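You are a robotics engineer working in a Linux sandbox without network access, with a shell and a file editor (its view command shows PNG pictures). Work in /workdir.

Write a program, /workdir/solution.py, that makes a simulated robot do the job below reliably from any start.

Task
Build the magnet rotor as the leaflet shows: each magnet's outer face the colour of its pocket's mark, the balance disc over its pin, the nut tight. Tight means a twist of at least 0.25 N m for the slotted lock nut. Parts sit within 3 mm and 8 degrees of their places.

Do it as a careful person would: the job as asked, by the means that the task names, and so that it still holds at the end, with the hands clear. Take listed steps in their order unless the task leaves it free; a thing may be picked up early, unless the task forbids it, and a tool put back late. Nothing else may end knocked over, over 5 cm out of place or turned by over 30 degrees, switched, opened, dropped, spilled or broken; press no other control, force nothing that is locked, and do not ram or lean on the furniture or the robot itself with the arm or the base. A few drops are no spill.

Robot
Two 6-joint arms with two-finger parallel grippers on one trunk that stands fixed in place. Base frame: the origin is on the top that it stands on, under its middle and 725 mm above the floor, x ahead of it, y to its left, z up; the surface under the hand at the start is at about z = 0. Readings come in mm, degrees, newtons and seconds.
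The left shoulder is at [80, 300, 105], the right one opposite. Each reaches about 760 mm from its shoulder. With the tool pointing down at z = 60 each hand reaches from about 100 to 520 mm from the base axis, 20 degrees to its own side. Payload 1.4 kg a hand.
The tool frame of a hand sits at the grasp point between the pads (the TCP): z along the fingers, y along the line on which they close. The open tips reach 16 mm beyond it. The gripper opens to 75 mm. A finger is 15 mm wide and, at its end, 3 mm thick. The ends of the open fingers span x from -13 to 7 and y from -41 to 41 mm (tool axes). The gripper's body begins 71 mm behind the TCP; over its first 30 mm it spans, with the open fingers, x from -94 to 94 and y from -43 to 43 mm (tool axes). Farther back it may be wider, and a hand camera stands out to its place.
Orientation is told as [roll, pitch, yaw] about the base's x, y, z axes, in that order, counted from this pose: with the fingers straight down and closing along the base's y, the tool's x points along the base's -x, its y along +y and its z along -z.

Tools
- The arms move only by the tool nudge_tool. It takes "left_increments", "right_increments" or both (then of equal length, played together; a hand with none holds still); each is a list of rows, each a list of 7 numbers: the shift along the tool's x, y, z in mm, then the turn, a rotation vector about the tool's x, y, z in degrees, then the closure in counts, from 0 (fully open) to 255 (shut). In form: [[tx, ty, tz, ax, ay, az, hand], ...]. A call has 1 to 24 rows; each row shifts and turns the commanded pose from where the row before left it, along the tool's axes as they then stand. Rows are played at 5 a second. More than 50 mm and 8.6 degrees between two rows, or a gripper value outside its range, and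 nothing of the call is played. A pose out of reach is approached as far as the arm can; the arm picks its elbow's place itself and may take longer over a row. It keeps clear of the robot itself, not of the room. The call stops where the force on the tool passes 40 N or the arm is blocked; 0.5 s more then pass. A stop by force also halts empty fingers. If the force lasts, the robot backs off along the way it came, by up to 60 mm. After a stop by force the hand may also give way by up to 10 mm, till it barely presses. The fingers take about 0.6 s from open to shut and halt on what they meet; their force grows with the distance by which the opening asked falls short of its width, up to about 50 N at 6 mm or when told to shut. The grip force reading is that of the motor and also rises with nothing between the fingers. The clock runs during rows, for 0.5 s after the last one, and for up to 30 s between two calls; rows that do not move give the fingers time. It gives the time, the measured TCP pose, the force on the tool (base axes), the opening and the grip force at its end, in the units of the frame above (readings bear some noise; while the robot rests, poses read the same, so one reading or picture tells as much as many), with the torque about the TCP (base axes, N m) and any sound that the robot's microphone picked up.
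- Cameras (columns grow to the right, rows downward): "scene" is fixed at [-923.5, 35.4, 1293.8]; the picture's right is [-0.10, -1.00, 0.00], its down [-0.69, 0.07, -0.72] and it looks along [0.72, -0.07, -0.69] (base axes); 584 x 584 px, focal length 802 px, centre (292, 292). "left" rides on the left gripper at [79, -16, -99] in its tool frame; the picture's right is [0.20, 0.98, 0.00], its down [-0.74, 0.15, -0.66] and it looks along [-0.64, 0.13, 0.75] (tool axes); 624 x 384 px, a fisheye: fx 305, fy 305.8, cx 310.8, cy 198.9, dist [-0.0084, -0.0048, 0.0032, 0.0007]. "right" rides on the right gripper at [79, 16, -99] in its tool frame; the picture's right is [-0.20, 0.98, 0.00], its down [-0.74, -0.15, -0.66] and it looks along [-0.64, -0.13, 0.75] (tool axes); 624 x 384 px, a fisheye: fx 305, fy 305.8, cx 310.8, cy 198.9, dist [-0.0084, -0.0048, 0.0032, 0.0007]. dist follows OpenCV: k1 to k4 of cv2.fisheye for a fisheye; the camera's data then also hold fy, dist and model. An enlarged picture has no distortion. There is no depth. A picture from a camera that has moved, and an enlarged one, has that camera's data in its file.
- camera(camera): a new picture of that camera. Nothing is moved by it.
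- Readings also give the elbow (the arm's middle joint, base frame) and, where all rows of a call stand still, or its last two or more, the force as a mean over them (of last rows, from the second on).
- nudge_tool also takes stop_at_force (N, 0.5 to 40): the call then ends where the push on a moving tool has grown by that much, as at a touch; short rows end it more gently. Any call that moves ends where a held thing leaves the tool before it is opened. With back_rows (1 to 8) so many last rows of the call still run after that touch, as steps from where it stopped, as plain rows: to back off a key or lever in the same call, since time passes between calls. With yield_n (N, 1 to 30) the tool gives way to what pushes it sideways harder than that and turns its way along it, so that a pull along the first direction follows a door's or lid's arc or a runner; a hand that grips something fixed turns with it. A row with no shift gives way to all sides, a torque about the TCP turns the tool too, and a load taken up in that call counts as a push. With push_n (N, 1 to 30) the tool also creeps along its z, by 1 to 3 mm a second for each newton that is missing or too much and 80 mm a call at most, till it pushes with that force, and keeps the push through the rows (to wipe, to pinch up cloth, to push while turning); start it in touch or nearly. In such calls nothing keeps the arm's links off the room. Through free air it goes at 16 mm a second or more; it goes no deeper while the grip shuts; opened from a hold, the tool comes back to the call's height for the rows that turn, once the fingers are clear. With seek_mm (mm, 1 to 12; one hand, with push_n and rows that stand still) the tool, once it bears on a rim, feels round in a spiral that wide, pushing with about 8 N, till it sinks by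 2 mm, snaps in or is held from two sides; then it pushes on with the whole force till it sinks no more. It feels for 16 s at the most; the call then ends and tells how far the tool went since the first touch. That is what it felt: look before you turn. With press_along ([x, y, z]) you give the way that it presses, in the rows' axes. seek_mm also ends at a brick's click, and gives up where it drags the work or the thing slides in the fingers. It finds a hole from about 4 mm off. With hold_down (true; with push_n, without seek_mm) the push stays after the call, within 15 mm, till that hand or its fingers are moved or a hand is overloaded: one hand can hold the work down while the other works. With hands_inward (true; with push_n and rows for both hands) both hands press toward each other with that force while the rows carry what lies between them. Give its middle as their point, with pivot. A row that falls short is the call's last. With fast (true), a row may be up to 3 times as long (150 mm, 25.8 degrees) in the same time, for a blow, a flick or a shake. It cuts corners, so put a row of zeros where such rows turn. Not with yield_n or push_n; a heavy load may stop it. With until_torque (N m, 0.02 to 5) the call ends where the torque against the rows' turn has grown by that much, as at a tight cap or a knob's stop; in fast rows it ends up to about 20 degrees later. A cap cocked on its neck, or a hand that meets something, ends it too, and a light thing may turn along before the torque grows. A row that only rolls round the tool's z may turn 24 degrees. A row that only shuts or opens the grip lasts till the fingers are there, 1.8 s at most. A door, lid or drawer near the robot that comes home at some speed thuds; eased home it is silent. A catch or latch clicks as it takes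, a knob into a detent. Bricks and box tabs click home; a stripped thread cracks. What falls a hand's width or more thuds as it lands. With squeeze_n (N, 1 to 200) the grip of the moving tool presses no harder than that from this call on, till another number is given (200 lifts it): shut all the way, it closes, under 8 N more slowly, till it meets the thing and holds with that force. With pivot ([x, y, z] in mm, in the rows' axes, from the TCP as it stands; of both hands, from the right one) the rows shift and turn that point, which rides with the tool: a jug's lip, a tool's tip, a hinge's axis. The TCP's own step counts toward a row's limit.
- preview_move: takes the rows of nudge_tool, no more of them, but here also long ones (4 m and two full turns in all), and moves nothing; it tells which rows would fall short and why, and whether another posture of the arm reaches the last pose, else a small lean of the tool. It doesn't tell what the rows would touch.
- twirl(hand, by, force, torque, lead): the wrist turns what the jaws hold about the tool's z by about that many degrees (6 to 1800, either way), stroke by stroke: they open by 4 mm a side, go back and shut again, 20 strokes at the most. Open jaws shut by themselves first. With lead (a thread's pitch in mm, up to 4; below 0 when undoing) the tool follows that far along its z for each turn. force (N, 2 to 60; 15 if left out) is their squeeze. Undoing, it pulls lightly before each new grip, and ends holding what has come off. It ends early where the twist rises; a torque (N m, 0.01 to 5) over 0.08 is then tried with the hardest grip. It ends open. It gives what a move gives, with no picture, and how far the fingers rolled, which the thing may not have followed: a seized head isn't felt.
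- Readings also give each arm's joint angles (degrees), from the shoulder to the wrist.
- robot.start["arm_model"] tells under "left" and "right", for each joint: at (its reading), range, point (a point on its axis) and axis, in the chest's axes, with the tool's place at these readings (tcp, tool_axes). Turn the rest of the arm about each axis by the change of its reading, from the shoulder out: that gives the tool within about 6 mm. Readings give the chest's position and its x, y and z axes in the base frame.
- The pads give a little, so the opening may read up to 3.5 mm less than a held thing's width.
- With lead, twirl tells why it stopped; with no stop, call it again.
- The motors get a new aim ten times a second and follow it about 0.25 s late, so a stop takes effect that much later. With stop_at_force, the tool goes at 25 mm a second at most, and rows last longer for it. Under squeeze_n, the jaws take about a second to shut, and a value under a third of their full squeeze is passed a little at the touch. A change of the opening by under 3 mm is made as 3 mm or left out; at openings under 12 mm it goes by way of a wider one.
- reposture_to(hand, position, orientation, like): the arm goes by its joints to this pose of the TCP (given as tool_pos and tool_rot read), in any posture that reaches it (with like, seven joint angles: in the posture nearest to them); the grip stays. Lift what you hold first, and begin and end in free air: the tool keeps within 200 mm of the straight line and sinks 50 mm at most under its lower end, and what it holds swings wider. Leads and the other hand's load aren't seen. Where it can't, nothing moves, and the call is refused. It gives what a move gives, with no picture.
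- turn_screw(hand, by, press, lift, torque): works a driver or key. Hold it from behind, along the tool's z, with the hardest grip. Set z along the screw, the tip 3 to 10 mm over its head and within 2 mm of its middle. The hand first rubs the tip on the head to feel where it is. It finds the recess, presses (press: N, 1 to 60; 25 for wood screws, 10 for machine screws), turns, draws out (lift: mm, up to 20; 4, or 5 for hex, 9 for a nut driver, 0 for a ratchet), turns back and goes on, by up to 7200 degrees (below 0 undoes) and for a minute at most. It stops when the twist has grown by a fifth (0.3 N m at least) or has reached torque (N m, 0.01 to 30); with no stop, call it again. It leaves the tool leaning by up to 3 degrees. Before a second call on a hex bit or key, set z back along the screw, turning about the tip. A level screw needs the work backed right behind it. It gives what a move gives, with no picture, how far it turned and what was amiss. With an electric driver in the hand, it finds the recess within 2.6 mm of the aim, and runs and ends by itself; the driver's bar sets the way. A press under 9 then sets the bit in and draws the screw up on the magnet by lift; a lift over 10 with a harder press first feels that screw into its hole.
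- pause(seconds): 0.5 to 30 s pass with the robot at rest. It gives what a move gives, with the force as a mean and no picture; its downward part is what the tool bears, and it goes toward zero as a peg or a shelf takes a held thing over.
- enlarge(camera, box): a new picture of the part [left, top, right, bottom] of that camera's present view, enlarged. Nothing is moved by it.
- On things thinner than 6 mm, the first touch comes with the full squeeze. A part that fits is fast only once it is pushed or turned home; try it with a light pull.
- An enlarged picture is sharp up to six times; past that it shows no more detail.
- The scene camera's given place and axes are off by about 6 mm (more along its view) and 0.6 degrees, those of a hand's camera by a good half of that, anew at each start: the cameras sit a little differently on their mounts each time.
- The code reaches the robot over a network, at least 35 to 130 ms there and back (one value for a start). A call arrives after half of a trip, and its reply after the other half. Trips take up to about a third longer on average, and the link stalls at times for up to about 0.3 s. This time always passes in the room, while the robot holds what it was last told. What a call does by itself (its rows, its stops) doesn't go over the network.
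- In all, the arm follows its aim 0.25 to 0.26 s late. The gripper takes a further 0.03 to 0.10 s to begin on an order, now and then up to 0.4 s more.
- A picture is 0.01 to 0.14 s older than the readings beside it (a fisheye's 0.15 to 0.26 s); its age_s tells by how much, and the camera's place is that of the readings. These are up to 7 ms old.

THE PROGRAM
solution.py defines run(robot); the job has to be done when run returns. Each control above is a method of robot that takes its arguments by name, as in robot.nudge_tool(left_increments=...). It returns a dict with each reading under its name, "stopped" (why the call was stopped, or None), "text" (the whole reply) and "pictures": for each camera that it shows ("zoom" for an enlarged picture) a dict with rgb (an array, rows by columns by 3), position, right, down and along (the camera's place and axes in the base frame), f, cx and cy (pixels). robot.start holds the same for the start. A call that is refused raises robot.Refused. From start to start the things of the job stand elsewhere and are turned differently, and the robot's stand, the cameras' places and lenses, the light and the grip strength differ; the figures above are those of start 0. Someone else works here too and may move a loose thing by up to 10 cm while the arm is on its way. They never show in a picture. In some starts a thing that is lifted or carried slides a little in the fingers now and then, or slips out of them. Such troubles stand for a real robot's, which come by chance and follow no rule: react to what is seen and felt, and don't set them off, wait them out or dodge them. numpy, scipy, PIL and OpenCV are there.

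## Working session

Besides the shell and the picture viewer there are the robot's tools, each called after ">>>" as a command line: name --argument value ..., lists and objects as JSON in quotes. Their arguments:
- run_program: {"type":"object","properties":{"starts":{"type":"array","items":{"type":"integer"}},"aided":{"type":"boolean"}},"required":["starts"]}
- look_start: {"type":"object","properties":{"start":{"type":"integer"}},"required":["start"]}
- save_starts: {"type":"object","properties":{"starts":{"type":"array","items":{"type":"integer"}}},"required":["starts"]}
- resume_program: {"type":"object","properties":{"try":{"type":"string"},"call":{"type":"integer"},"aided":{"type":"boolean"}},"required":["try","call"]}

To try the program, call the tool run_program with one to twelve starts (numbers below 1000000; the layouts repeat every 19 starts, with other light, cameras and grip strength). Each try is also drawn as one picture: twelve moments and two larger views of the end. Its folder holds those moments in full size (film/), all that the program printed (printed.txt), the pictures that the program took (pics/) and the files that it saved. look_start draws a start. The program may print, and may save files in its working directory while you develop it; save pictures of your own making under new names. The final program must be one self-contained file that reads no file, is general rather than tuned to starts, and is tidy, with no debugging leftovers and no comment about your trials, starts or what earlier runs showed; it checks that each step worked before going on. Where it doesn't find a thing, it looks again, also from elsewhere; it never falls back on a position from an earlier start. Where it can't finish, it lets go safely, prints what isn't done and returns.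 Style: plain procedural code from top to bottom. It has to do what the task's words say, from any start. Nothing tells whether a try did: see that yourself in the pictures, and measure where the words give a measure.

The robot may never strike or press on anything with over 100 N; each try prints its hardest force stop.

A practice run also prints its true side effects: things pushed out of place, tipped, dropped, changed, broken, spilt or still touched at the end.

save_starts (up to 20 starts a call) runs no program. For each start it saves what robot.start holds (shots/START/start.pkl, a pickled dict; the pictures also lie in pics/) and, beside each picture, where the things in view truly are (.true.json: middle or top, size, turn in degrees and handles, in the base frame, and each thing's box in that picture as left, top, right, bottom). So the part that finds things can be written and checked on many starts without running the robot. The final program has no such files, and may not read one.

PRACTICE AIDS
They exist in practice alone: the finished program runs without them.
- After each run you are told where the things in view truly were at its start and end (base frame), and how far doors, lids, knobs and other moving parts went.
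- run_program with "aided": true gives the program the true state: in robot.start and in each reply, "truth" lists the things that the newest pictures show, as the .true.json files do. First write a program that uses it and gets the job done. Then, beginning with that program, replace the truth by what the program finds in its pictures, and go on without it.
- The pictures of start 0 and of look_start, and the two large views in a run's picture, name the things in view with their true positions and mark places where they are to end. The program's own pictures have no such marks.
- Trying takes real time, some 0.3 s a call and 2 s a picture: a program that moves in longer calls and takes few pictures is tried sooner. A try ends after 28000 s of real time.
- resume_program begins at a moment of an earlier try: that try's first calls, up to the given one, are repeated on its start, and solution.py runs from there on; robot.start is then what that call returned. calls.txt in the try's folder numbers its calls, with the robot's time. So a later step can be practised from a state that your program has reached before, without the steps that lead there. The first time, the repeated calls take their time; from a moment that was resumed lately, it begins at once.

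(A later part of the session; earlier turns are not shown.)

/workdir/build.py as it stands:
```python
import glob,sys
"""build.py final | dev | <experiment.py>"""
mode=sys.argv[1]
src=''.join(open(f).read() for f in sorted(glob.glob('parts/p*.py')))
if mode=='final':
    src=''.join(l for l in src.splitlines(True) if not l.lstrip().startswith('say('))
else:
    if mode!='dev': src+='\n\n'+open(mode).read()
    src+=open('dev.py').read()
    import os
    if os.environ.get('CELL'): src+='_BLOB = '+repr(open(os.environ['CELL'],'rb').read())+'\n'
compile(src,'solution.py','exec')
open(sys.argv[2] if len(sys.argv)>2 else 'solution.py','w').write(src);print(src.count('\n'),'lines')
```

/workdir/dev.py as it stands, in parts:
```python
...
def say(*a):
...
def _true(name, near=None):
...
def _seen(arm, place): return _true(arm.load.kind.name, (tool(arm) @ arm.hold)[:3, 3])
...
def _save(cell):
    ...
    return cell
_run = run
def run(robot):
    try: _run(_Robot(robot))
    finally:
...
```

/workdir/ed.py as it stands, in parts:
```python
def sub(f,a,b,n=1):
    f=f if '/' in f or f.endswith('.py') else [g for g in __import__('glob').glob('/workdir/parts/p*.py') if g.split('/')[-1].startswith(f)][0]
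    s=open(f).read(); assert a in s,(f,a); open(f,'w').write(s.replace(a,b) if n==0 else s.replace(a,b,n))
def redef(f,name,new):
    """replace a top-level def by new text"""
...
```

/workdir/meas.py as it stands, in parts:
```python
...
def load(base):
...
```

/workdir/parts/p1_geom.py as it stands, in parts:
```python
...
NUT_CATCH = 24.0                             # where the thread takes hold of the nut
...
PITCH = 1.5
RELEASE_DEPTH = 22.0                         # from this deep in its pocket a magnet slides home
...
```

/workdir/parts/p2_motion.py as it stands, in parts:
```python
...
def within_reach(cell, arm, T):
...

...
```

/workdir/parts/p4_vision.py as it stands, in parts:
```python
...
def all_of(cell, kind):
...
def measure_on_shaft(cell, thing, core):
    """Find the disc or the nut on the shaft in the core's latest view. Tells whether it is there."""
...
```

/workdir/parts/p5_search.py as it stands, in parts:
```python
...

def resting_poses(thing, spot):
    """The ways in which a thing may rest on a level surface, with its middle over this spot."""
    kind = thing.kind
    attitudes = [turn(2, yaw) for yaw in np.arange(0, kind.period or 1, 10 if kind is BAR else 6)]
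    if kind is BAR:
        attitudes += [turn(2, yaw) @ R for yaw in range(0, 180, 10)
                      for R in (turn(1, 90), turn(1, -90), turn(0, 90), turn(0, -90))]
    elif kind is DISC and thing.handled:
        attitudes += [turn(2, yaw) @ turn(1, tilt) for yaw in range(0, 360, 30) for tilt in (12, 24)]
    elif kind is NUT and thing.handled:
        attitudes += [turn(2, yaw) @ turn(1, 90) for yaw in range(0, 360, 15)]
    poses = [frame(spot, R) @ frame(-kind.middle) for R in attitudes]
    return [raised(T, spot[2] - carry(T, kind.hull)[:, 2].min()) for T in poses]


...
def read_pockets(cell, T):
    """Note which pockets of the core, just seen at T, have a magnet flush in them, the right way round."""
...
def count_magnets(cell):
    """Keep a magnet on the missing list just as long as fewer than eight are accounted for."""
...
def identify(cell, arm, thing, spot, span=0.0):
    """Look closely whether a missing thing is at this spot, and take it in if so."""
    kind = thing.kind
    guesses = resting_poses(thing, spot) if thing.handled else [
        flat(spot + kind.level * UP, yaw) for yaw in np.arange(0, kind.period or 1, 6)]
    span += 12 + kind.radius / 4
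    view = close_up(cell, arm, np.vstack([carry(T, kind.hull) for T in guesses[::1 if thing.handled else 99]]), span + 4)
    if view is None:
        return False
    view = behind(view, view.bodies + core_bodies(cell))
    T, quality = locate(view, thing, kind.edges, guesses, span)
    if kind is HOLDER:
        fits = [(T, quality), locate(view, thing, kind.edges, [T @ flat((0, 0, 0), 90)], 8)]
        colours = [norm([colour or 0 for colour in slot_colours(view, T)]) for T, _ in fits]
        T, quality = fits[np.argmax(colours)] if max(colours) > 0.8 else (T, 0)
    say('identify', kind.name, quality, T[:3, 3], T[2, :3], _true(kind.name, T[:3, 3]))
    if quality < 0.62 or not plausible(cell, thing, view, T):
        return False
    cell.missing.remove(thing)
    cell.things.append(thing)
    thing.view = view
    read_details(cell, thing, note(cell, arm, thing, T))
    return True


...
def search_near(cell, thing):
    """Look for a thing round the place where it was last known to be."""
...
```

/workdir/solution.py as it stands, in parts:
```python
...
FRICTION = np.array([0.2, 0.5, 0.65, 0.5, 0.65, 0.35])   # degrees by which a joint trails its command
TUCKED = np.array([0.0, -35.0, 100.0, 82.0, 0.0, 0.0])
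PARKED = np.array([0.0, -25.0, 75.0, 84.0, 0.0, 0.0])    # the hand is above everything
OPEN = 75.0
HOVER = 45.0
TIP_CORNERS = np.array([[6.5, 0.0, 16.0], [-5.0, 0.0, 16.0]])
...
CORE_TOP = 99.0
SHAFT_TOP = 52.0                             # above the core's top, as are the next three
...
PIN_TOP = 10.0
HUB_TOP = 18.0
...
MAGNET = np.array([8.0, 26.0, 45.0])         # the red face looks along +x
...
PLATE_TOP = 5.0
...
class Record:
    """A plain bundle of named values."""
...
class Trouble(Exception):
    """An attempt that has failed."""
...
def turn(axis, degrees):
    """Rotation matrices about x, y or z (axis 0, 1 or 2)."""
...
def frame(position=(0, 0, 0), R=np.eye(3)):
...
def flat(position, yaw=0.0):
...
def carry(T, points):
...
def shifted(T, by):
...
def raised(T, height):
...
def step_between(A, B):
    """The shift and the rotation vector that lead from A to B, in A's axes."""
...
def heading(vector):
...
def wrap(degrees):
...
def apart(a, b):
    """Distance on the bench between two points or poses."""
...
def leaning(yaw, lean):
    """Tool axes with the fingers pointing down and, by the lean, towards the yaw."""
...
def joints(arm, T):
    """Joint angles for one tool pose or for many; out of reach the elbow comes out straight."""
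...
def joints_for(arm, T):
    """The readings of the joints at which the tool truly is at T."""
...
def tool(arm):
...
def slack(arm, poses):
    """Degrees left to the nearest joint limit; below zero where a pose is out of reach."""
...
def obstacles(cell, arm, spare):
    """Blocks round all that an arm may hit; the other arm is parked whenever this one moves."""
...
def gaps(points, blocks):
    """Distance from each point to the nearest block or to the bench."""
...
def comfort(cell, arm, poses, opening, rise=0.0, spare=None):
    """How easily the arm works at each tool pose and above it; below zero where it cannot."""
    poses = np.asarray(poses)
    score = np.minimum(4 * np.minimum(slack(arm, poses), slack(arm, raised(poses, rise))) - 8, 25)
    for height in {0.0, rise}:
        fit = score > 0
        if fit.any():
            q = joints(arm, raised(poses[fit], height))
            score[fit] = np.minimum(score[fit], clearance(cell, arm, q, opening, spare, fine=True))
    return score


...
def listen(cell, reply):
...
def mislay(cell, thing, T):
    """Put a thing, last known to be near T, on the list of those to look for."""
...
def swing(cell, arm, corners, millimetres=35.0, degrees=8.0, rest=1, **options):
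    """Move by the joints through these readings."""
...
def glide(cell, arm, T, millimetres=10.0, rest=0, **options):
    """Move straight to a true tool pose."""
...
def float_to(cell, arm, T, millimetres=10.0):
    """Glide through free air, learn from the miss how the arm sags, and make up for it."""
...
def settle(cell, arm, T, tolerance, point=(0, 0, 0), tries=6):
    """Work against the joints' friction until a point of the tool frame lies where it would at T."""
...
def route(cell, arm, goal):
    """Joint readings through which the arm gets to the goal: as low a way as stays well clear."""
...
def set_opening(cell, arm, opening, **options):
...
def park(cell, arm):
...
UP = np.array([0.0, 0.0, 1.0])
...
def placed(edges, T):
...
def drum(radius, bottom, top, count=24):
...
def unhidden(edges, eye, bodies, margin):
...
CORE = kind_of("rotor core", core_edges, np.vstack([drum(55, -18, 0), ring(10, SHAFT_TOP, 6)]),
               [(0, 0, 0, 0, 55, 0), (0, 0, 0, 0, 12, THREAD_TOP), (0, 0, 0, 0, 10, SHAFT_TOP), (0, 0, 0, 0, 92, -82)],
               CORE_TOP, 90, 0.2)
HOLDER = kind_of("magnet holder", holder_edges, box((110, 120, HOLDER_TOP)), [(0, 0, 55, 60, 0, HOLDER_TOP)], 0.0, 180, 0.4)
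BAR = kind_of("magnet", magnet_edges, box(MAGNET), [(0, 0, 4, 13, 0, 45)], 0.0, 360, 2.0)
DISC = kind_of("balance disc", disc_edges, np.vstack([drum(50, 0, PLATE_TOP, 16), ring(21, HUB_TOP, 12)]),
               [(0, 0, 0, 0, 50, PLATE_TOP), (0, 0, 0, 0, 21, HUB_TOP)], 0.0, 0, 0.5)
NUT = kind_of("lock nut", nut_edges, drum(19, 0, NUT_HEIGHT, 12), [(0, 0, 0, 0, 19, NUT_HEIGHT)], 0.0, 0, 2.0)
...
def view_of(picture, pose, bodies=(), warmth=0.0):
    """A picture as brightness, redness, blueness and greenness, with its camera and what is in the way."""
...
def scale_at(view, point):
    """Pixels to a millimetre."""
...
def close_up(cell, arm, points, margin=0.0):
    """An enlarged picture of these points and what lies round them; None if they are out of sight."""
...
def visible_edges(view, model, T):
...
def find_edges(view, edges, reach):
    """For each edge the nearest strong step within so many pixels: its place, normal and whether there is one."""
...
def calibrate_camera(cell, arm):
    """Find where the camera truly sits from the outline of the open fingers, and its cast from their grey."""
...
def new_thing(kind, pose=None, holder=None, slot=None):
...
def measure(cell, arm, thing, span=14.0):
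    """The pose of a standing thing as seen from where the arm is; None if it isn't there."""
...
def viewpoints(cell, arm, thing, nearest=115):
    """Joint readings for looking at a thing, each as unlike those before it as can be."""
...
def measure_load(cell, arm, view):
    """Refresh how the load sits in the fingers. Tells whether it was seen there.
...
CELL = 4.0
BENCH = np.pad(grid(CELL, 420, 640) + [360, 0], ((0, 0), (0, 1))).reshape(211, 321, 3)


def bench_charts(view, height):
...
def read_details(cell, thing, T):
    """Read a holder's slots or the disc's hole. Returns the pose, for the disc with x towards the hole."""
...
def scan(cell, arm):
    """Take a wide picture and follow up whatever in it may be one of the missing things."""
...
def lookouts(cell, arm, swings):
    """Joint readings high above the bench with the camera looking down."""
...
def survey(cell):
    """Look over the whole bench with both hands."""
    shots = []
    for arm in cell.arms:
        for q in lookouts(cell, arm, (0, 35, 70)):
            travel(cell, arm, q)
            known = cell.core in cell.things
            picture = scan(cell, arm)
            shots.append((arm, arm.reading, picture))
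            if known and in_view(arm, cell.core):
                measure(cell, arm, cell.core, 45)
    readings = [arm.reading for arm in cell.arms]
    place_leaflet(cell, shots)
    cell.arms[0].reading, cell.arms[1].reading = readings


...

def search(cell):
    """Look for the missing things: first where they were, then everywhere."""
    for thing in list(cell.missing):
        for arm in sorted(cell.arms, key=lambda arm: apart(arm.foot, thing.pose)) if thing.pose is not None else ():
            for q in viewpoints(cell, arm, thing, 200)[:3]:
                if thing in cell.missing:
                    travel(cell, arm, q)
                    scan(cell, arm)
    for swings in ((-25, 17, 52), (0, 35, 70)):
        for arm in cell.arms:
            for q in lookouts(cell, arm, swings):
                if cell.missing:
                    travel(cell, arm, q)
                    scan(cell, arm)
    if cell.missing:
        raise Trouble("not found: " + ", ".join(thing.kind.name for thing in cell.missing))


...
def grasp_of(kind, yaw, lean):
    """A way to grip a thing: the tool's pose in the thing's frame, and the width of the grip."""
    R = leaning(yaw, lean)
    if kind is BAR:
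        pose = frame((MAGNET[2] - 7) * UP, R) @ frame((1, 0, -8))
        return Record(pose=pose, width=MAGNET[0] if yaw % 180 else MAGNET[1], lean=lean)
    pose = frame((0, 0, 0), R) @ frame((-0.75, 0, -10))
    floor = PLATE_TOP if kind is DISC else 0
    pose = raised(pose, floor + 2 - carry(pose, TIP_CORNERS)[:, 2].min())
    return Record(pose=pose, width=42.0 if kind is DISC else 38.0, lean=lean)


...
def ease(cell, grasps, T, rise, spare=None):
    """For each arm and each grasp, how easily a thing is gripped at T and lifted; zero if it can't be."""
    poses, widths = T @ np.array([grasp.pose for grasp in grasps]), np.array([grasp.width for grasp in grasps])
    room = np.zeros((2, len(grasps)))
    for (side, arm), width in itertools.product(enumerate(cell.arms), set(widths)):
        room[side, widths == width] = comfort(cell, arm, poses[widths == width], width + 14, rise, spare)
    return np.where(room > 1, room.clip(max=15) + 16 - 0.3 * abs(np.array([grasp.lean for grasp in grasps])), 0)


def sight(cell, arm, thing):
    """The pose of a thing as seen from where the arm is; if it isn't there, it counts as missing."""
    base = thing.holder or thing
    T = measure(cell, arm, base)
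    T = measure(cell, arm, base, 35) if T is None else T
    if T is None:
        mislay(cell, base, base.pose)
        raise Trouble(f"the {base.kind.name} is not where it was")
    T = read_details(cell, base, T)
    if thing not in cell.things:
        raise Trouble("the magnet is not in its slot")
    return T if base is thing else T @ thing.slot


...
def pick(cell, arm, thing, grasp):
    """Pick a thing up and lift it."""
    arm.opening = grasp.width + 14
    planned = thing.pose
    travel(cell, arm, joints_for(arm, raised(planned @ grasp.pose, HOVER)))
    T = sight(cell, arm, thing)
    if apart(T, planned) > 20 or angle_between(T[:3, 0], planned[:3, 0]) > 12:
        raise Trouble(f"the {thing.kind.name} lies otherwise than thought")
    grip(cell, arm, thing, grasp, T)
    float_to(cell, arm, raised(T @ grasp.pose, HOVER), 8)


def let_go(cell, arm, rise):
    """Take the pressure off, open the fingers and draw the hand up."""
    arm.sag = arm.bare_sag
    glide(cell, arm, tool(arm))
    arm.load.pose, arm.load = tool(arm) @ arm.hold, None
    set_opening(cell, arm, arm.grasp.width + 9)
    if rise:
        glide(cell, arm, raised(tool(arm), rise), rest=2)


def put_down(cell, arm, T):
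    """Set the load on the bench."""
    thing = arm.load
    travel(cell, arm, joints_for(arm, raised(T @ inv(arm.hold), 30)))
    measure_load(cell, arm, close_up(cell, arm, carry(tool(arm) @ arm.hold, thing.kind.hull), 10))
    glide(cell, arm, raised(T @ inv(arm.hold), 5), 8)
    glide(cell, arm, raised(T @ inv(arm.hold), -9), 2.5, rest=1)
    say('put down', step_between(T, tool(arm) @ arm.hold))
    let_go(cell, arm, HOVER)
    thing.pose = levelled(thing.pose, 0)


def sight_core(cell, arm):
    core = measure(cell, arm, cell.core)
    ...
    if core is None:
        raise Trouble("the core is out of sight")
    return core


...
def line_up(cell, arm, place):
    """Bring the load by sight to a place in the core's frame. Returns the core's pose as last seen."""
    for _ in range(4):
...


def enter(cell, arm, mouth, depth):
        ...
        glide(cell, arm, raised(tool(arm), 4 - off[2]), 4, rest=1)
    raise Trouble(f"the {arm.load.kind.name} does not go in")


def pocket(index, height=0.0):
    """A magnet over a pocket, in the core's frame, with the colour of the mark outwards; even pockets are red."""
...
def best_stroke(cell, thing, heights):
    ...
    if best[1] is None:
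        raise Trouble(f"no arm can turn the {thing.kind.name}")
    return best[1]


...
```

```bash
cd /workdir && cat > parts/p6_handling.py <<'E'


# ---------------------------------------------------------------- planning grips

END_OVER_END = frame(MAGNET[2] * UP, turn(0, 180))       # takes a magnet into itself


def grasp_of(kind, yaw, lean):
    """A way to grip a thing: the tool's pose in the thing's frame, and the width of the grip."""
    R = leaning(yaw, lean)
    if kind is BAR:
        depth, width = MAGNET[1::-1] if yaw % 180 else MAGNET[:2]
        pose, underside = frame((MAGNET[2] - 7) * UP, R) @ frame((1, 0, -8)), -turn(2, yaw)[:, 0]
        beyond = (carry(pose, TIP_CORNERS) @ underside).max() + 0.8 - depth / 2
        return Record(pose=shifted(pose, -underside * max(beyond, 0) * (lean <= -40)), width=width, lean=lean)
    pose = frame((0, 0, 0), R) @ frame((-0.75, 0, -10))
    floor = PLATE_TOP if kind is DISC else 0
    pose = raised(pose, floor + 2 - carry(pose, TIP_CORNERS)[:, 2].min())
    return Record(pose=pose, width=42.0 if kind is DISC else 38.0, lean=lean)


def grasps_of(kind):
    """The grips with a lean of -40 and beyond are those for a magnet that lies on its side."""
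    if kind is BAR:
        leans = [*range(-30, 51, 5), -40, -45, -50, -60, -75, -90, -105]
        return [grasp_of(kind, yaw, lean) for yaw in range(0, 360, 90) for lean in leans]
    return [grasp_of(kind, yaw, lean) for yaw in range(0, 360, 10) for lean in range(-20, 51, 5)]


def ease(cell, grasps, T, rise, spare=None):
    """For each arm and each grasp, how easily a thing is gripped at T and lifted; zero if it can't be."""
    poses, widths = T @ np.array([grasp.pose for grasp in grasps]), np.array([grasp.width for grasp in grasps])
    tilts = np.degrees(np.arccos(np.clip(-poses[:, 2, 2], -1, 1)))
    room = np.zeros((2, len(grasps)))
    for (side, arm), width in itertools.product(enumerate(cell.arms), set(widths)):
        tried = (widths == width) & (tilts < 56)
        room[side, tried] = comfort(cell, arm, poses[tried], width + 14, rise, spare)
    return np.where(room > 1, room.clip(max=15) + 16 - 0.3 * tilts, 0)


def frames_of(thing):
    """A lying magnet may be taken by either end."""
    return [thing.pose] + [thing.pose @ END_OVER_END] * int(thing.kind is BAR and thing.pose[2, 2] < 0.7)


def ease_of_taking(cell, grasps, thing):
    return np.max([ease(cell, grasps, T, HOVER, thing) for T in frames_of(thing)], axis=0)


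def best_of(cell, scores):
    """The place of the best score; after setbacks chance has a say, so that another way gets tried."""
    scores = np.where(scores > 0, scores + cell.chance.uniform(0, 3 * cell.setbacks, scores.shape), 0)
    return np.unravel_index(scores.argmax(), scores.shape)


def stages(cell, thing):
    """Poses on the bare bench in which a thing can be set down, nearest first."""
    need = thing.kind.radius + 25
    spots = BENCH[::9, ::9][cell.room[::9, ::9] > need]
    blocks = [[*row[:6], -50, 900] for arm in cell.arms for row in obstacles(cell, arm, thing) if row[6] < 0]
    spots = spots[(gaps(spots + 400 * UP, blocks) > need) & (spots[:, 0] > 120)]
    between = (thing.pose[:3, 3] + cell.core.pose[:3, 3]) / 2
    sides = [np.eye(3)]
    if thing.kind is BAR and thing.pose[2, 2] < 0.7:
        sides += [max(LYING, key=lambda R: R[2] @ T[2, :3]) for T in frames_of(thing)]
    return [resting(thing.kind, spot, turn(2, yaw) @ R) for spot in sorted(spots, key=lambda spot: apart(spot, between))[:60]
            for R in sides for yaw in range(0, 360, 45)]


def choose_stage(cell, thing, grasps, take, give):
    """Where to set a thing down so that the next grip takes it further: the pose, and the ease of getting there."""
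    if thing.pose[2, 2] < 0.7:
        give = np.maximum(give, [8 * (grasp.lean in (-45, -50)) for grasp in grasps])
    best, most = None, 0
    for T in stages(cell, thing):
        there = ease(cell, grasps, T, HOVER, thing)
        first = np.minimum(take, there)
        score = min(first.max(), np.minimum(there, give).max()) + first.max() / 100
        if score > most:
            best, most = (T, first), score
        if most > 0.85 * min(take.max(), give.max(), 28):
            break
    if best is None:
        raise Trouble(f"no arm can handle the {thing.kind.name} where it is")
    return best


def best_stroke(cell, thing, low, high):
    """The arm, the grasp and the range of its yaw for turning a thing on the shaft, between two heights."""
    yaws, strokes, scores = np.arange(0, 720, 5), [], []
    for arm, lean in itertools.product(cell.arms, range(0, 41, 5)):
        grasp = grasp_of(thing.kind, 0, lean)
        poses = cell.core.pose @ frame(low * UP, turn(2, yaws)) @ grasp.pose
        fit = comfort(cell, arm, poses, grasp.width + 14, high - low, thing) > 6
        for first, beyond in np.flatnonzero(np.diff(np.r_[0, fit, 0])).reshape(-1, 2):
            strokes.append(Record(arm=arm, grasp=grasp, low=yaws[first], high=yaws[beyond - 1]))
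            scores.append((min(yaws[beyond - 1] - yaws[first], 200) - lean) / 5)
    if max(scores, default=0) < 5:
        raise Trouble(f"no arm can turn the {thing.kind.name}")
    return strokes[best_of(cell, np.array(scores))[0]]


# ---------------------------------------------------------------- handling

def sight(cell, arm, thing):
    """The pose of a thing on the bench as seen from where the arm is; if it isn't there, it counts as missing."""
    base = thing.holder or thing
    T = measure(cell, arm, base)
    T = measure(cell, arm, base, 35) if T is None else T
    if T is None:
        mislay(cell, base, base.pose)
        raise Trouble(f"the {base.kind.name} is not where it was")
    T = read_details(cell, base, T)
    if thing not in cell.things:
        raise Trouble("the magnet is not in its slot")
    return T if base is thing else T @ thing.slot


def sight_core(cell, arm):
    core = measure(cell, arm, cell.core)
    core = measure(cell, arm, cell.core, 30) if core is None else core
    if core is None:
        raise Trouble("the core is out of sight")
    return core


def sight_on_shaft(cell, arm, thing):
    """The core's pose, with the slot of a thing on its shaft measured anew."""
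    core = sight_core(cell, arm)
    if not measure_on_shaft(cell, thing, core):
        mislay(cell, thing, thing.pose)
        raise Trouble(f"the {thing.kind.name} does not show on the shaft")
    return core


def shut_on(cell, arm, goal, width, name):
    """Go to a pose and shut the fingers there on a thing of this width. Returns by how much the pose was missed."""
    glide(cell, arm, goal, rest=1)
    settle(cell, arm, goal, 1.2)
    off = step_between(goal, tool(arm))
    if norm(off[:3]) < 4:
        set_opening(cell, arm, 0)
    say('grip', off, 'width', arm.width)
    if not -3.5 < arm.width - width < 1.5:
        set_opening(cell, arm, width + 14)
        raise Trouble(f"the fingers did not close on the {name}")
    return off


def grip(cell, arm, thing, grasp, T):
    """Come down on a thing at T and take hold of it."""
    float_to(cell, arm, raised(T @ grasp.pose, 22))
    off = shut_on(cell, arm, T @ grasp.pose, grasp.width, thing.kind.name)
    arm.load, arm.grasp, arm.bare_sag = thing, grasp, arm.sag.copy()
    arm.hold = arm.gripped = frame(-off[:3] * [0.5, 0, 0.7]) @ inv(grasp.pose)
    thing.holder, thing.sighting, thing.handled = None, None, True


def pick(cell, side, thing, grasp):
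    """Pick a thing up from the bench or from its holder, and lift it. Returns the arm."""
    arm = cell.arms[side]
    planned = thing.pose = max(frames_of(thing), key=lambda T: ease(cell, [grasp], T, HOVER, thing)[side, 0])
    say('pick', thing.kind.name, arm.name, planned[:3, 3], 'lean', grasp.lean, 'width', grasp.width)
    travel(cell, arm, joints_for(arm, raised(planned @ grasp.pose, HOVER)), grasp.width + 14)
    T = sight(cell, arm, thing)
    if apart(T, planned) > 20 or norm(step_between(planned, T)[3:]) > 12:
        raise Trouble(f"the {thing.kind.name} lies otherwise than thought")
    grip(cell, arm, thing, grasp, T)
    float_to(cell, arm, raised(T @ grasp.pose, HOVER), 8)
    return arm


def load_offset(arm, T):
    return step_between(T, tool(arm) @ arm.hold)


def on_shaft(cell, T):
    return apart(T, cell.core.pose) < 9 and T[2, 3] < CORE_TOP + SHAFT_TOP - 2


def let_go(cell, arm, rise):
    """Take the pressure off, open the fingers and draw the hand up."""
    glide(cell, arm, tool(arm))
    thing, arm.load, arm.sag = arm.load, None, arm.bare_sag
    thing.pose = tool(arm) @ arm.hold
    if on_shaft(cell, thing.pose):
        thing.holder, thing.slot = cell.core, inv(cell.core.pose) @ thing.pose
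    set_opening(cell, arm, arm.grasp.width + 9)
    glide(cell, arm, raised(tool(arm), rise), rest=2)


def put_down(cell, arm, T):
    """Set the load on the bench."""
    thing = arm.load
    travel(cell, arm, joints_for(arm, raised(T @ inv(arm.hold), 35)))
    measure_load(cell, arm, close_up(cell, arm, carry(tool(arm) @ arm.hold, thing.kind.hull), 14))
    float_to(cell, arm, raised(T @ inv(arm.hold), 14), 8)
    glide(cell, arm, raised(T @ inv(arm.hold), -8), 2.5, rest=1)
    say('put down', load_offset(arm, T), _seen(arm, T))
    let_go(cell, arm, HOVER)
    thing.pose = shifted(T, (thing.pose - T)[:3, 3] * [1, 1, 0])


def fetch(cell, thing, places, rise, costs=0):
    """Get a thing into a hand that can take it to one of these places on the core. Returns the arm and the place.

    Where no single grip will do, the thing is set down on the bench and gripped anew.
    """
    grasps = grasps_of(thing.kind)
    for _ in range(4):
        take = ease_of_taking(cell, grasps, thing)
        give = np.array([ease(cell, grasps, cell.core.pose @ place, rise, thing) for place in places])
        direct = np.minimum(take, give)
        say('fetch', take.max(), give.max(), direct.max())
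        if direct.max() > 7:
            number, side, index = best_of(cell, np.where(direct > 7, direct + 20 - np.reshape(costs, (-1, 1, 1)), 0))
            return pick(cell, side, thing, grasps[index]), places[number]
        stage, scores = choose_stage(cell, thing, grasps, take, give.max(0))
        say('stage', stage[:3, 3], stage[2, :3], scores.max())
        side, index = best_of(cell, scores)
        put_down(cell, pick(cell, side, thing, grasps[index]), stage)
    raise Trouble(f"no grip takes the {thing.kind.name} to the core")


def line_up(cell, arm, place, tolerance):
    """Bring the load by sight to a place in the core's frame. Returns the core's pose as last seen."""
    for _ in range(4):
        core = sight_core(cell, arm)
        off, goal = load_offset(arm, core @ place), core @ place @ inv(arm.hold)
        say('line up', off, step_between(arm.gripped, arm.hold), _seen(arm, place))
        if not within_reach(cell, arm, goal) or arm.load.kind is BAR and not arm.load_seen:
            raise Trouble(f"the {arm.load.kind.name} sits badly in the fingers")
        if norm(off[:2]) < tolerance and abs(off[2]) < 2.5 and norm(off[3:]) < 2:
            break
        if norm(off[:3]) > 3:
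            float_to(cell, arm, goal, 6)
        settle(cell, arm, goal, 0.7 * tolerance, arm.hold[:3, 3])
    return core


def enter(cell, arm, mouth, above, tolerance):
    """Take the load to a mouth, given in the core's frame, and lower it in; where it lands on the rim, aim anew."""
    travel(cell, arm, joints_for(arm, cell.core.pose @ raised(mouth, above) @ inv(arm.hold)))
    aim = np.zeros(3)
    for attempt in range(8):
        core = line_up(cell, arm, mouth @ frame(aim + 3.5 * UP), tolerance)
        glide(cell, arm, core @ mouth @ frame(aim - 12 * UP) @ inv(arm.hold), 3.5, rest=1)
        say('enter', attempt, aim, load_offset(arm, core @ mouth))
        core = sight_core(cell, arm)
        off = load_offset(arm, core @ mouth)
        say('  seen', off, _seen(arm, mouth))
        if off[2] < -6 and norm(off[:2]) < 4:
            return core
        aim[:2] = (0.7 * aim[:2] - 0.6 * off[:2] + cell.chance.normal(0, 0.15 * attempt, 2)).clip(-2, 2)
        glide(cell, arm, raised(tool(arm), 4 - off[2]), 4, rest=1)
    raise Trouble(f"the {arm.load.kind.name} does not go in")


def hand_yaw(stroke, axis):
    middle = (stroke.low + stroke.high) / 2
    return middle + wrap(heading((inv(axis) @ tool(stroke.arm))[:3, 1]) - 90 - middle)


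def stroke_pose(stroke, axis, yaw, height=0.0):
    return axis @ flat(height * UP, yaw) @ stroke.grasp.pose


def sweep(cell, stroke, axis, yaw, sink=0.0, pace=8.0, **options):
    """Take the hand round the shaft from where it is to this yaw. Tells whether it got there."""
    start = hand_yaw(stroke, axis)
    corners = [joints_for(stroke.arm, stroke_pose(stroke, axis, start + share * (yaw - start), -share * sink))
               for share in np.linspace(0, 1, 2 + int(abs(yaw - start) / 7.5))[1:]]
    return swing(cell, stroke.arm, corners, 30.0, pace, **options)


def free_hands(cell):
    """Draw back from whatever is near, and set down what is held."""
    for arm in cell.arms:
        if arm.load is not None and on_shaft(cell, tool(arm) @ arm.hold):
            let_go(cell, arm, 0)
        rises = [rise for rise in (15, 30, 45, 60) if slack(arm, raised(tool(arm), rise)) > 0]
        if rises and tool(arm)[2, 3] < CORE_TOP + SHAFT_TOP + 30:
            glide(cell, arm, raised(tool(arm), max(rises)), rest=1)
        if arm.load is not None:
            arm.load.pose = tool(arm) @ arm.hold
            grasps = [Record(pose=inv(arm.hold), width=arm.grasp.width, lean=0)]
            take = np.array([[20.0 * (other is arm)] for other in cell.arms])
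            put_down(cell, arm, choose_stage(cell, arm.load, grasps, take, take)[0])
E
cat > parts/p7_job.py <<'E'


# ---------------------------------------------------------------- the job

def set_up(robot):
    missing = [new_thing(kind) for kind in (CORE, HOLDER, HOLDER, DISC, NUT)]
    cell = Record(robot=robot, arms=[], things=[], sightings=[], missing=missing, core=missing[0], filled=set(),
                  room=None, pin=None, chance=np.random.default_rng(0), setbacks=0)
    for name, side in (("left", 1), ("right", -1)):
        cell.arms.append(Record(name=name, foot=np.array([60.0, 300.0 * side, 0.0]), errors=np.zeros(9), warmth=0.0,
                                sag=np.array([0, 0.2, -0.2, 0.05, 0, 0]), lag=np.zeros(6), opening=OPEN, load=None))
    listen(cell, robot.start)
    for arm in cell.arms:
        picture = robot.start["pictures"][arm.name]
        left, _, right = np.linalg.svd(np.column_stack([picture[axis] for axis in ("right", "down", "along")]))
        arm.mount = inv(arm.reading) @ frame(picture["position"], left @ right)
        arm.lens = view_of(picture, np.eye(4))
        arm.command = arm.reading
    return cell


def draw_in(cell, arm):
    """From the starting pose first back towards the arm's own foot, then up into the parked pose."""
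    T = tool(arm)
    inward = (arm.foot - T[:3, 3]) * [1, 1, 0]
    glide(cell, arm, shifted(T, 80 * inward / norm(inward) + 25 * UP), 25)
    swing(cell, arm, [TUCKED, PARKED], rest=2)


def look_round(cell):
    """Calibrate the cameras and look over the bench."""
    for arm in cell.arms:
        for q in [PARKED, *lookouts(cell, arm, (0, 35))]:
            travel(cell, arm, q, OPEN)
            if calibrate_camera(cell, arm):
                break
        else:
            raise Trouble(f"the {arm.name} camera does not make out its fingers")
    survey(cell)


def find_pin(cell):
    """Look at the core from several sides for the direction of its pin, which is that of a red pocket."""
    search(cell)
    arm = min(cell.arms, key=lambda arm: apart(arm.foot, cell.core.pose))
    shares = {angle: [] for angle in range(0, 360, 90)}
    for count, q in enumerate(viewpoints(cell, arm, cell.core, 115 + 15 * cell.setbacks)):
        travel(cell, arm, q, OPEN)
        core = measure(cell, arm, cell.core, 25)
        for angle in shares if core is not None else ():
            T, view = core @ flat((0, 0, 0), angle), cell.core.view
            edges = placed(unhidden(visible_edges(view, pin_edges, T), carry(inv(T), view.pose[:3, 3]),
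                                    [drum(12, 0, SHAFT_TOP)], 1), T)
            if len(edges) > 12:
                shares[angle].append(find_edges(view, edges, 0.7 * scale_at(view, T[:3, 3]))[2].mean())
        means = {angle: np.mean(share or [0]) for angle, share in shares.items()}
        say('pin', shares)
        second, best = sorted(means.values())[2:]
        if count >= 2 and best > second + 0.25 / (1 + cell.setbacks):
            cell.pin = max(means, key=means.get)
            return
    raise Trouble("the pin does not show")


def choose_magnet(cell, wanted):
    """Share the magnets out among the empty pockets. Returns the easiest pair with one of the wanted pockets."""
    grasps, magnets, empty = grasps_of(BAR), all_of(cell, BAR), sorted(set(range(8)) - cell.filled)
    take = np.array([ease_of_taking(cell, grasps, magnet) for magnet in magnets])
    give = np.array([ease(cell, grasps, cell.core.pose @ pocket(index, -RELEASE_DEPTH), RELEASE_DEPTH + 30)
                     for index in empty])
    score = np.minimum(take[:, None], give).max((2, 3))
    loose = np.array([magnet.holder is None for magnet in magnets])
    score += 20 * (score > 7) + 30 * np.outer(loose, np.isin(empty, wanted))
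    score += cell.chance.uniform(0, 3 * cell.setbacks, score.shape)
    pairs = [pair for pair in zip(*linear_sum_assignment(score, maximize=True)) if empty[pair[1]] in wanted]
    say('pairs', [(int(r), empty[c], int(score[r, c])) for r, c in zip(*linear_sum_assignment(score, maximize=True))])
    row, column = max(pairs, key=lambda pair: score[pair])
    return magnets[row], empty[column]


def fit_magnet(cell, pockets, count):
    """Fill one more of these pockets, unless so many of them are full already."""
    search(cell)
    if len(cell.filled & set(pockets)) >= count:
        return
    magnet, index = choose_magnet(cell, pockets)
    arm, place = fetch(cell, magnet, [pocket(index, -RELEASE_DEPTH)], RELEASE_DEPTH + 30)
    core = enter(cell, arm, pocket(index), 30, 0.7)
    glide(cell, arm, core @ place @ inv(arm.hold), 4, rest=1)
    say('deep', index, load_offset(arm, core @ place))
    if load_offset(arm, core @ place)[2] > 7:
        raise Trouble("the magnet sticks in its pocket")
    let_go(cell, arm, 30)
    mislay(cell, magnet, magnet.pose)
    read_pockets(cell, sight_core(cell, arm))
    say('released', _true('magnet', magnet.pose[:3, 3]))
    if index not in cell.filled:
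        raise Trouble("the magnet does not show in its pocket")
    cell.missing.remove(magnet)


def lower_disc(cell, arm, place):
    """Lower the disc along the shaft, let it go, and look how it sits; over the pin, feel round for the hole."""
    disc = arm.load
    if abs(wrap(heading(place[:3, 0]) - cell.pin)) < 1:
        core = line_up(cell, arm, raised(place, PIN_TOP + 4), 1.3)
        for yaw in (0, 3, -3, 6, -6):
            glide(cell, arm, core @ place @ flat(-5 * UP, yaw) @ inv(arm.hold), 3, rest=1)
            say('lower', yaw, load_offset(arm, core @ place), _seen(arm, place))
            if load_offset(arm, core @ place)[2] < 4:
                break
    else:
        glide(cell, arm, cell.core.pose @ raised(place, PIN_TOP - 5) @ inv(arm.hold), 3, rest=1)
    let_go(cell, arm, 35)
    sight_on_shaft(cell, arm, disc)


def turn_disc(cell, disc):
    """Lift the disc off the pin that it rests on, and turn its hole towards the pin."""
    stroke = best_stroke(cell, disc, 0, PIN_TOP + 35)
    arm, span = stroke.arm, stroke.high - stroke.low
    amount = np.clip(wrap(cell.pin - heading(disc.slot[:3, 0])), -span, span)
    first = (stroke.low + stroke.high - amount) / 2
    travel(cell, arm, joints_for(arm, stroke_pose(stroke, cell.core.pose, first, PIN_TOP + 35)), stroke.grasp.width + 14)
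    core = sight_on_shaft(cell, arm, disc)
    yaw = heading(disc.slot[:3, 0])
    amount = np.clip(wrap(cell.pin - yaw), stroke.low - first - 5, stroke.high - first + 5)
    say('turn disc', yaw, cell.pin, amount, stroke.low, stroke.high, first)
    if disc.slot[2, 3] < 2.5:
        return
    grip(cell, arm, disc, grasp_of(DISC, first - yaw, stroke.grasp.lean), core @ disc.slot)
    float_to(cell, arm, stroke_pose(stroke, core, first, PIN_TOP + 4), 4)
    sweep(cell, stroke, raised(core, PIN_TOP + 4), first + amount)
    lower_disc(cell, arm, flat((0, 0, 0), yaw + amount))


def fit_disc(cell):
    search(cell)
    disc = all_of(cell, DISC)[0]
    if disc.holder is None:
        offsets = np.arange(-180, 180, 30)
        arm, place = fetch(cell, disc, [flat((0, 0, 0), cell.pin + offset) for offset in offsets], SHAFT_TOP + 20,
                           9 * (offsets != 0) + abs(offsets) / 30)
        enter(cell, arm, raised(place, SHAFT_TOP), 20, 1.3)
        lower_disc(cell, arm, place)
    for _ in range(5):
        if disc.slot[2, 3] < 2.5:
            return
        turn_disc(cell, disc)
    raise Trouble("the disc does not go over its pin")


def start_nut(cell, nut):
    """Put the nut on the shaft and lower it until the thread takes it."""
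    places = [flat(HUB_TOP * UP, yaw) for yaw in range(0, 360, 30)]
    arm, place = fetch(cell, nut, places, SHAFT_TOP + 20 - HUB_TOP)
    core = enter(cell, arm, raised(place, SHAFT_TOP - HUB_TOP), 20, 1.3)
    glide(cell, arm, core @ raised(place, NUT_CATCH - HUB_TOP - 3) @ inv(arm.hold), 3, rest=1)
    say('nut down', load_offset(arm, core), _seen(arm, place))
    let_go(cell, arm, 25)


def fit_nut(cell):
    """Run the nut down stroke by stroke, pull it tight, and try once more that it no longer turns."""
    search(cell)
    nut = all_of(cell, NUT)[0]
    if nut.holder is None:
        start_nut(cell, nut)
    stroke = best_stroke(cell, nut, HUB_TOP, NUT_CATCH + 25)
    arm, width = stroke.arm, stroke.grasp.width
    say('stroke', arm.name, stroke.grasp.lean, stroke.low, stroke.high)
    travel(cell, arm, joints_for(arm, stroke_pose(stroke, cell.core.pose, stroke.high, NUT_CATCH + 25)), width + 14)
    pulled_tight = False
    for _ in range(20):
        axis = raised(sight_on_shaft(cell, arm, nut), nut.slot[2, 3] + 1.5)
        shut_on(cell, arm, stroke_pose(stroke, axis, stroke.high), width, NUT.name)
        loose, sink = arm.moment[2], PITCH * (stroke.high - stroke.low) / 360
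        stopped = not sweep(cell, stroke, axis, stroke.low, sink + 0.5, 7.0, until_torque=0.3)
        yaw, down = hand_yaw(stroke, axis), nut.slot[2, 3] < HUB_TOP + 2
        tight = pulled_tight and stopped and stroke.high - yaw < 35
        say('swept', stopped, stroke.high - yaw, loose, arm.moment)
        if stopped and down and not tight and yaw - 20 > stroke.low:
            sweep(cell, stroke, axis, yaw - 25, pace=2.5, rest=2)
            pulled_tight = arm.moment[2] - loose > 0.35
            say('pulled', yaw - hand_yaw(stroke, axis), arm.moment, _true(NUT.name))
        set_opening(cell, arm, width + 14)
        if tight:
            glide(cell, arm, raised(tool(arm), 30), rest=2)
            return
        sweep(cell, stroke, axis, stroke.high, rest=2)
    raise Trouble("the nut does not come tight")


def persist(cell, step, *details):
    """Carry out a step; after a setback clear the hands and try again. Tells whether it got done."""
    for cell.setbacks in range(8):
        try:
            if cell.setbacks:
                free_hands(cell)
            step(cell, *details)
            _save(cell)
            return True
        except (Trouble, cell.robot.Refused) as trouble:
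            print(f"Setback: {trouble}.")
            say('SETBACK', trouble)
    return False


def stand_clear(cell):
    free_hands(cell)
    for arm in cell.arms:
        park(cell, arm)


def run(robot):
    cell = set_up(robot)
    for arm in cell.arms:
        draw_in(cell, arm)
    steps = [("looking over the bench", look_round), ("finding the pin", find_pin)]
    for colour, pockets in (("red", (0, 2, 4, 6)), ("blue", (1, 3, 5, 7))):
        steps += [(f"{colour}-out magnet {count}", fit_magnet, pockets, count) for count in (1, 2, 3, 4)]
    steps += [("the balance disc", fit_disc), ("the lock nut", fit_nut)]
    while steps and persist(cell, *steps[0][1:]):
        steps.pop(0)
    undone = [step[0] for step in steps] + ["drawing the hands back"] * (not persist(cell, stand_clear))
    print("Not done: " + ", ".join(undone) + "." if undone else "The rotor is built.")
E
cat > tmp/edit2.py <<'E'
import sys; sys.path.insert(0,'/workdir')
from ed import sub, redef
redef('p5','resting_poses','''
def resting(kind, spot, R):
    """The pose of a thing that rests in this attitude with its middle over a spot."""
    T = frame(spot, R) @ frame(-kind.middle)
    return raised(T, spot[2] - carry(T, kind.hull)[:, 2].min())


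def attitudes(thing):
    """The ways in which a thing may stand or lie."""
    kind = thing.kind
    ways = [turn(2, yaw) for yaw in np.arange(0, kind.period or 1, 10 if kind is BAR else 6)]
    if kind is BAR:
        ways += [turn(2, yaw) @ R for yaw in range(0, 180, 10) for R in LYING]
    elif thing.handled:
        ways += [turn(2, yaw) @ turn(1, tilt) for yaw in range(0, 360, 30) for tilt in (12, 24)]
    return ways
''')
sub('p5','''    guesses = resting_poses(thing, spot) if thing.handled else [
        flat(spot + kind.level * UP, yaw) for yaw in np.arange(0, kind.period or 1, 6)]
    span += 12 + kind.radius / 4
    view = close_up(cell, arm, np.vstack([carry(T, kind.hull) for T in guesses[::1 if thing.handled else 99]]), span + 4)
''','''    guesses = [resting(kind, spot, R) if thing.handled else frame(spot + kind.level * UP, R) for R in attitudes(thing)]
    span += 12 + kind.radius / 4
    view = close_up(cell, arm, carry(guesses[0], kind.hull), span + 15 * thing.handled + 4)
''')
sub('p5','''.reshape(211, 321, 3)
''','''.reshape(211, 321, 3)
LYING = [turn(1, 90), turn(1, -90), turn(0, 90), turn(0, -90)]
''')
sub('p5','travel(cell, arm, q)','travel(cell, arm, q, OPEN)',0)
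redef('p5','search','''
def search(cell):
    """Look for the missing things: first where they were, then everywhere."""
    count_magnets(cell)
    while cell.missing:
        thing = cell.missing[0]
        if thing.pose is not None:
            search_near(cell, thing)
        for swings, arm in itertools.product(((-25, 17, 52), (0, 35, 70)), cell.arms):
            for q in lookouts(cell, arm, swings):
                if thing in cell.missing:
                    travel(cell, arm, q, OPEN)
                    scan(cell, arm)
        if thing in cell.missing:
            raise Trouble(f"the {thing.kind.name} is not to be found")
        count_magnets(cell)
''')
redef('p2','travel','''
def travel(cell, arm, goal, opening=None):
    """Go through free air to these joint readings, and learn by how much the arm sags there."""
    if goal is not PARKED:
        park(cell, cell.arms[arm is cell.arms[0]])
    arm.opening = arm.opening if opening is None else opening
    for _ in range(2):
        through = swing(cell, arm, route(cell, arm, goal), 35.0 if arm.load is None else 28.0, rest=2)
        trail = joints(arm, arm.command) - joints(arm, arm.reading) - arm.sag
        say('travel', arm.name, goal, trail / FRICTION, arm.sag * 10)
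        if not through or abs(trail).max() > 8:
            arm.command = arm.reading
            raise Trouble(f"the {arm.name} arm was stopped on its way")
        arm.lag = np.where(abs(trail) > 0.5 * FRICTION, FRICTION * np.sign(trail), arm.lag)
        excess = trail - trail.clip(-1.3 * FRICTION, 1.3 * FRICTION)
        arm.sag += excess
        if abs(excess).max() < 1:
            return
''')
sub('p2','''    poses = np.asarray(poses)
    score = np.minimum(4''','''    score = np.minimum(4''')
sub('build.py',"if not l.lstrip().startswith('say(')","if not l.lstrip().startswith(('say(', '_save('))")
sub('dev.py',"_run = run\n","_run = run\n_Robot.Refused = None\n")
E
python tmp/edit2.py && python build.py dev && python -m pyflakes solution.py 2>/dev/null; python -c "import pyflakes" ; python - <<'E'
import runpy,time,numpy as np
g=runpy.run_path('/workdir/solution.py')
for lean in (0,-40,-45,-90):
    for yaw in (0,90):
        G=g['grasp_of'](g['BAR'],yaw,lean); print(yaw,lean,G.width,g['carry'](G.pose,g['TIP_CORNERS']).round(1).tolist())
E
```

```text
1850 lines
0 0 26.0 [[-7.5, 0.0, 30.0], [4.0, 0.0, 30.0]]
90 0 8.0 [[-0.0, -7.5, 30.0], [0.0, 4.0, 30.0]]
0 -40 26.0 [[-3.2, 0.0, 36.7], [5.6, 0.0, 29.3]]
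90 -40 8.0 [[-0.0, -10.9, 36.7], [-0.0, -2.1, 29.3]]
0 -45 26.0 [[-3.2, 0.0, 37.6], [4.9, 0.0, 29.5]]
90 -45 8.0 [[-0.0, -11.0, 37.6], [-0.0, -2.8, 29.5]]
0 -90 26.0 [[-3.2, 0.0, 45.5], [-3.2, 0.0, 34.0]]
90 -90 8.0 [[-0.0, -8.0, 45.5], [-0.0, -8.0, 34.0]]Traceback (most recent call last):
  File "<string>", line 1, in <module>
    import pyflakes
ModuleNotFoundError: No module named 'pyflakes'
```

>>> run_program --starts '[0]' --aided true

```text
start 0: the program ran to its end; ended at 888 s after 484 calls; force stops 0; side effects: none; picture: runs/020_start0/film.png
truly, at the start (base frame, mm): rotor magnet middle [220.0, 29.0, 27.0], turned -63.0 degrees; rotor magnet middle [278.0, 57.0, 27.0], turned 117.0 degrees; rotor magnet middle [299.0, 14.0, 27.0], turned -63.0 degrees; rotor magnet middle [455.0, -235.0, 27.0], turned 128.0 degrees; rotor magnet middle [506.0, -196.0, 27.0], turned -52.0 degrees; rotor magnet middle [485.0, -273.0, 27.0], turned -52.0 degrees; rotor magnet middle [535.0, -234.0, 27.0], turned 128.0 degrees; balance disc middle [108.0, 112.0, 9.0], turned -24.0 degrees; slotted lock nut middle [534.0, -491.0, 7.0], turned 102.0 degrees; rotor core middle [332.0, -163.0, 84.0], turned -45.0 degrees; magnet holder middle [495.0, -234.0, 10.0], turned -52.0 degrees; leaflet middle [507.0, 100.0, 133.0], turned -37.0 degrees; magnet holder middle [260.0, 22.0, 10.0], turned -63.0 degrees
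truly, at the end (base frame, mm): rotor magnet middle [334.0, -118.0, 76.0], turned -93.0 degrees; rotor magnet middle [288.0, -161.0, 76.0], turned -2.0 degrees; rotor magnet middle [376.0, -164.0, 76.0], turned 178.0 degrees; rotor magnet middle [300.0, -193.0, 76.0], turned -137.0 degrees; rotor magnet middle [331.0, -207.0, 76.0], turned 88.0 degrees; rotor magnet middle [365.0, -133.0, 76.0], turned 43.0 degrees; rotor magnet middle [302.0, -131.0, 76.0], turned 132.0 degrees; balance disc middle [332.0, -163.0, 108.0], turned -47.0 degrees; slotted lock nut middle [332.0, -163.0, 124.0], turned -108.0 degrees; rotor core middle [332.0, -163.0, 84.0], turned -47.0 degrees; magnet holder middle [495.0, -234.0, 10.0], turned -52.0 degrees; leaflet middle [507.0, 100.0, 133.0], turned -37.0 degrees; magnet holder middle [260.0, 22.0, 10.0], turned -63.0 degrees
Setback: the magnet does not show in its pocket.
Setback: the magnet does not show in its pocket.
Setback: the magnet does not show in its pocket.
The rotor is built.
```

```bash
cd /workdir; cat > lg.sh <<'E'
#!/bin/bash
# lg.sh run [extra pattern to drop]
grep -vE "\] (spot|fit|travel|slots|pin|float|hole${2:+|$2}) " runs/$1*/dev.txt | cut -c1-230
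E
chmod +x lg.sh; ls runs | tail -2
```

```text
019_start0
020_start0
```

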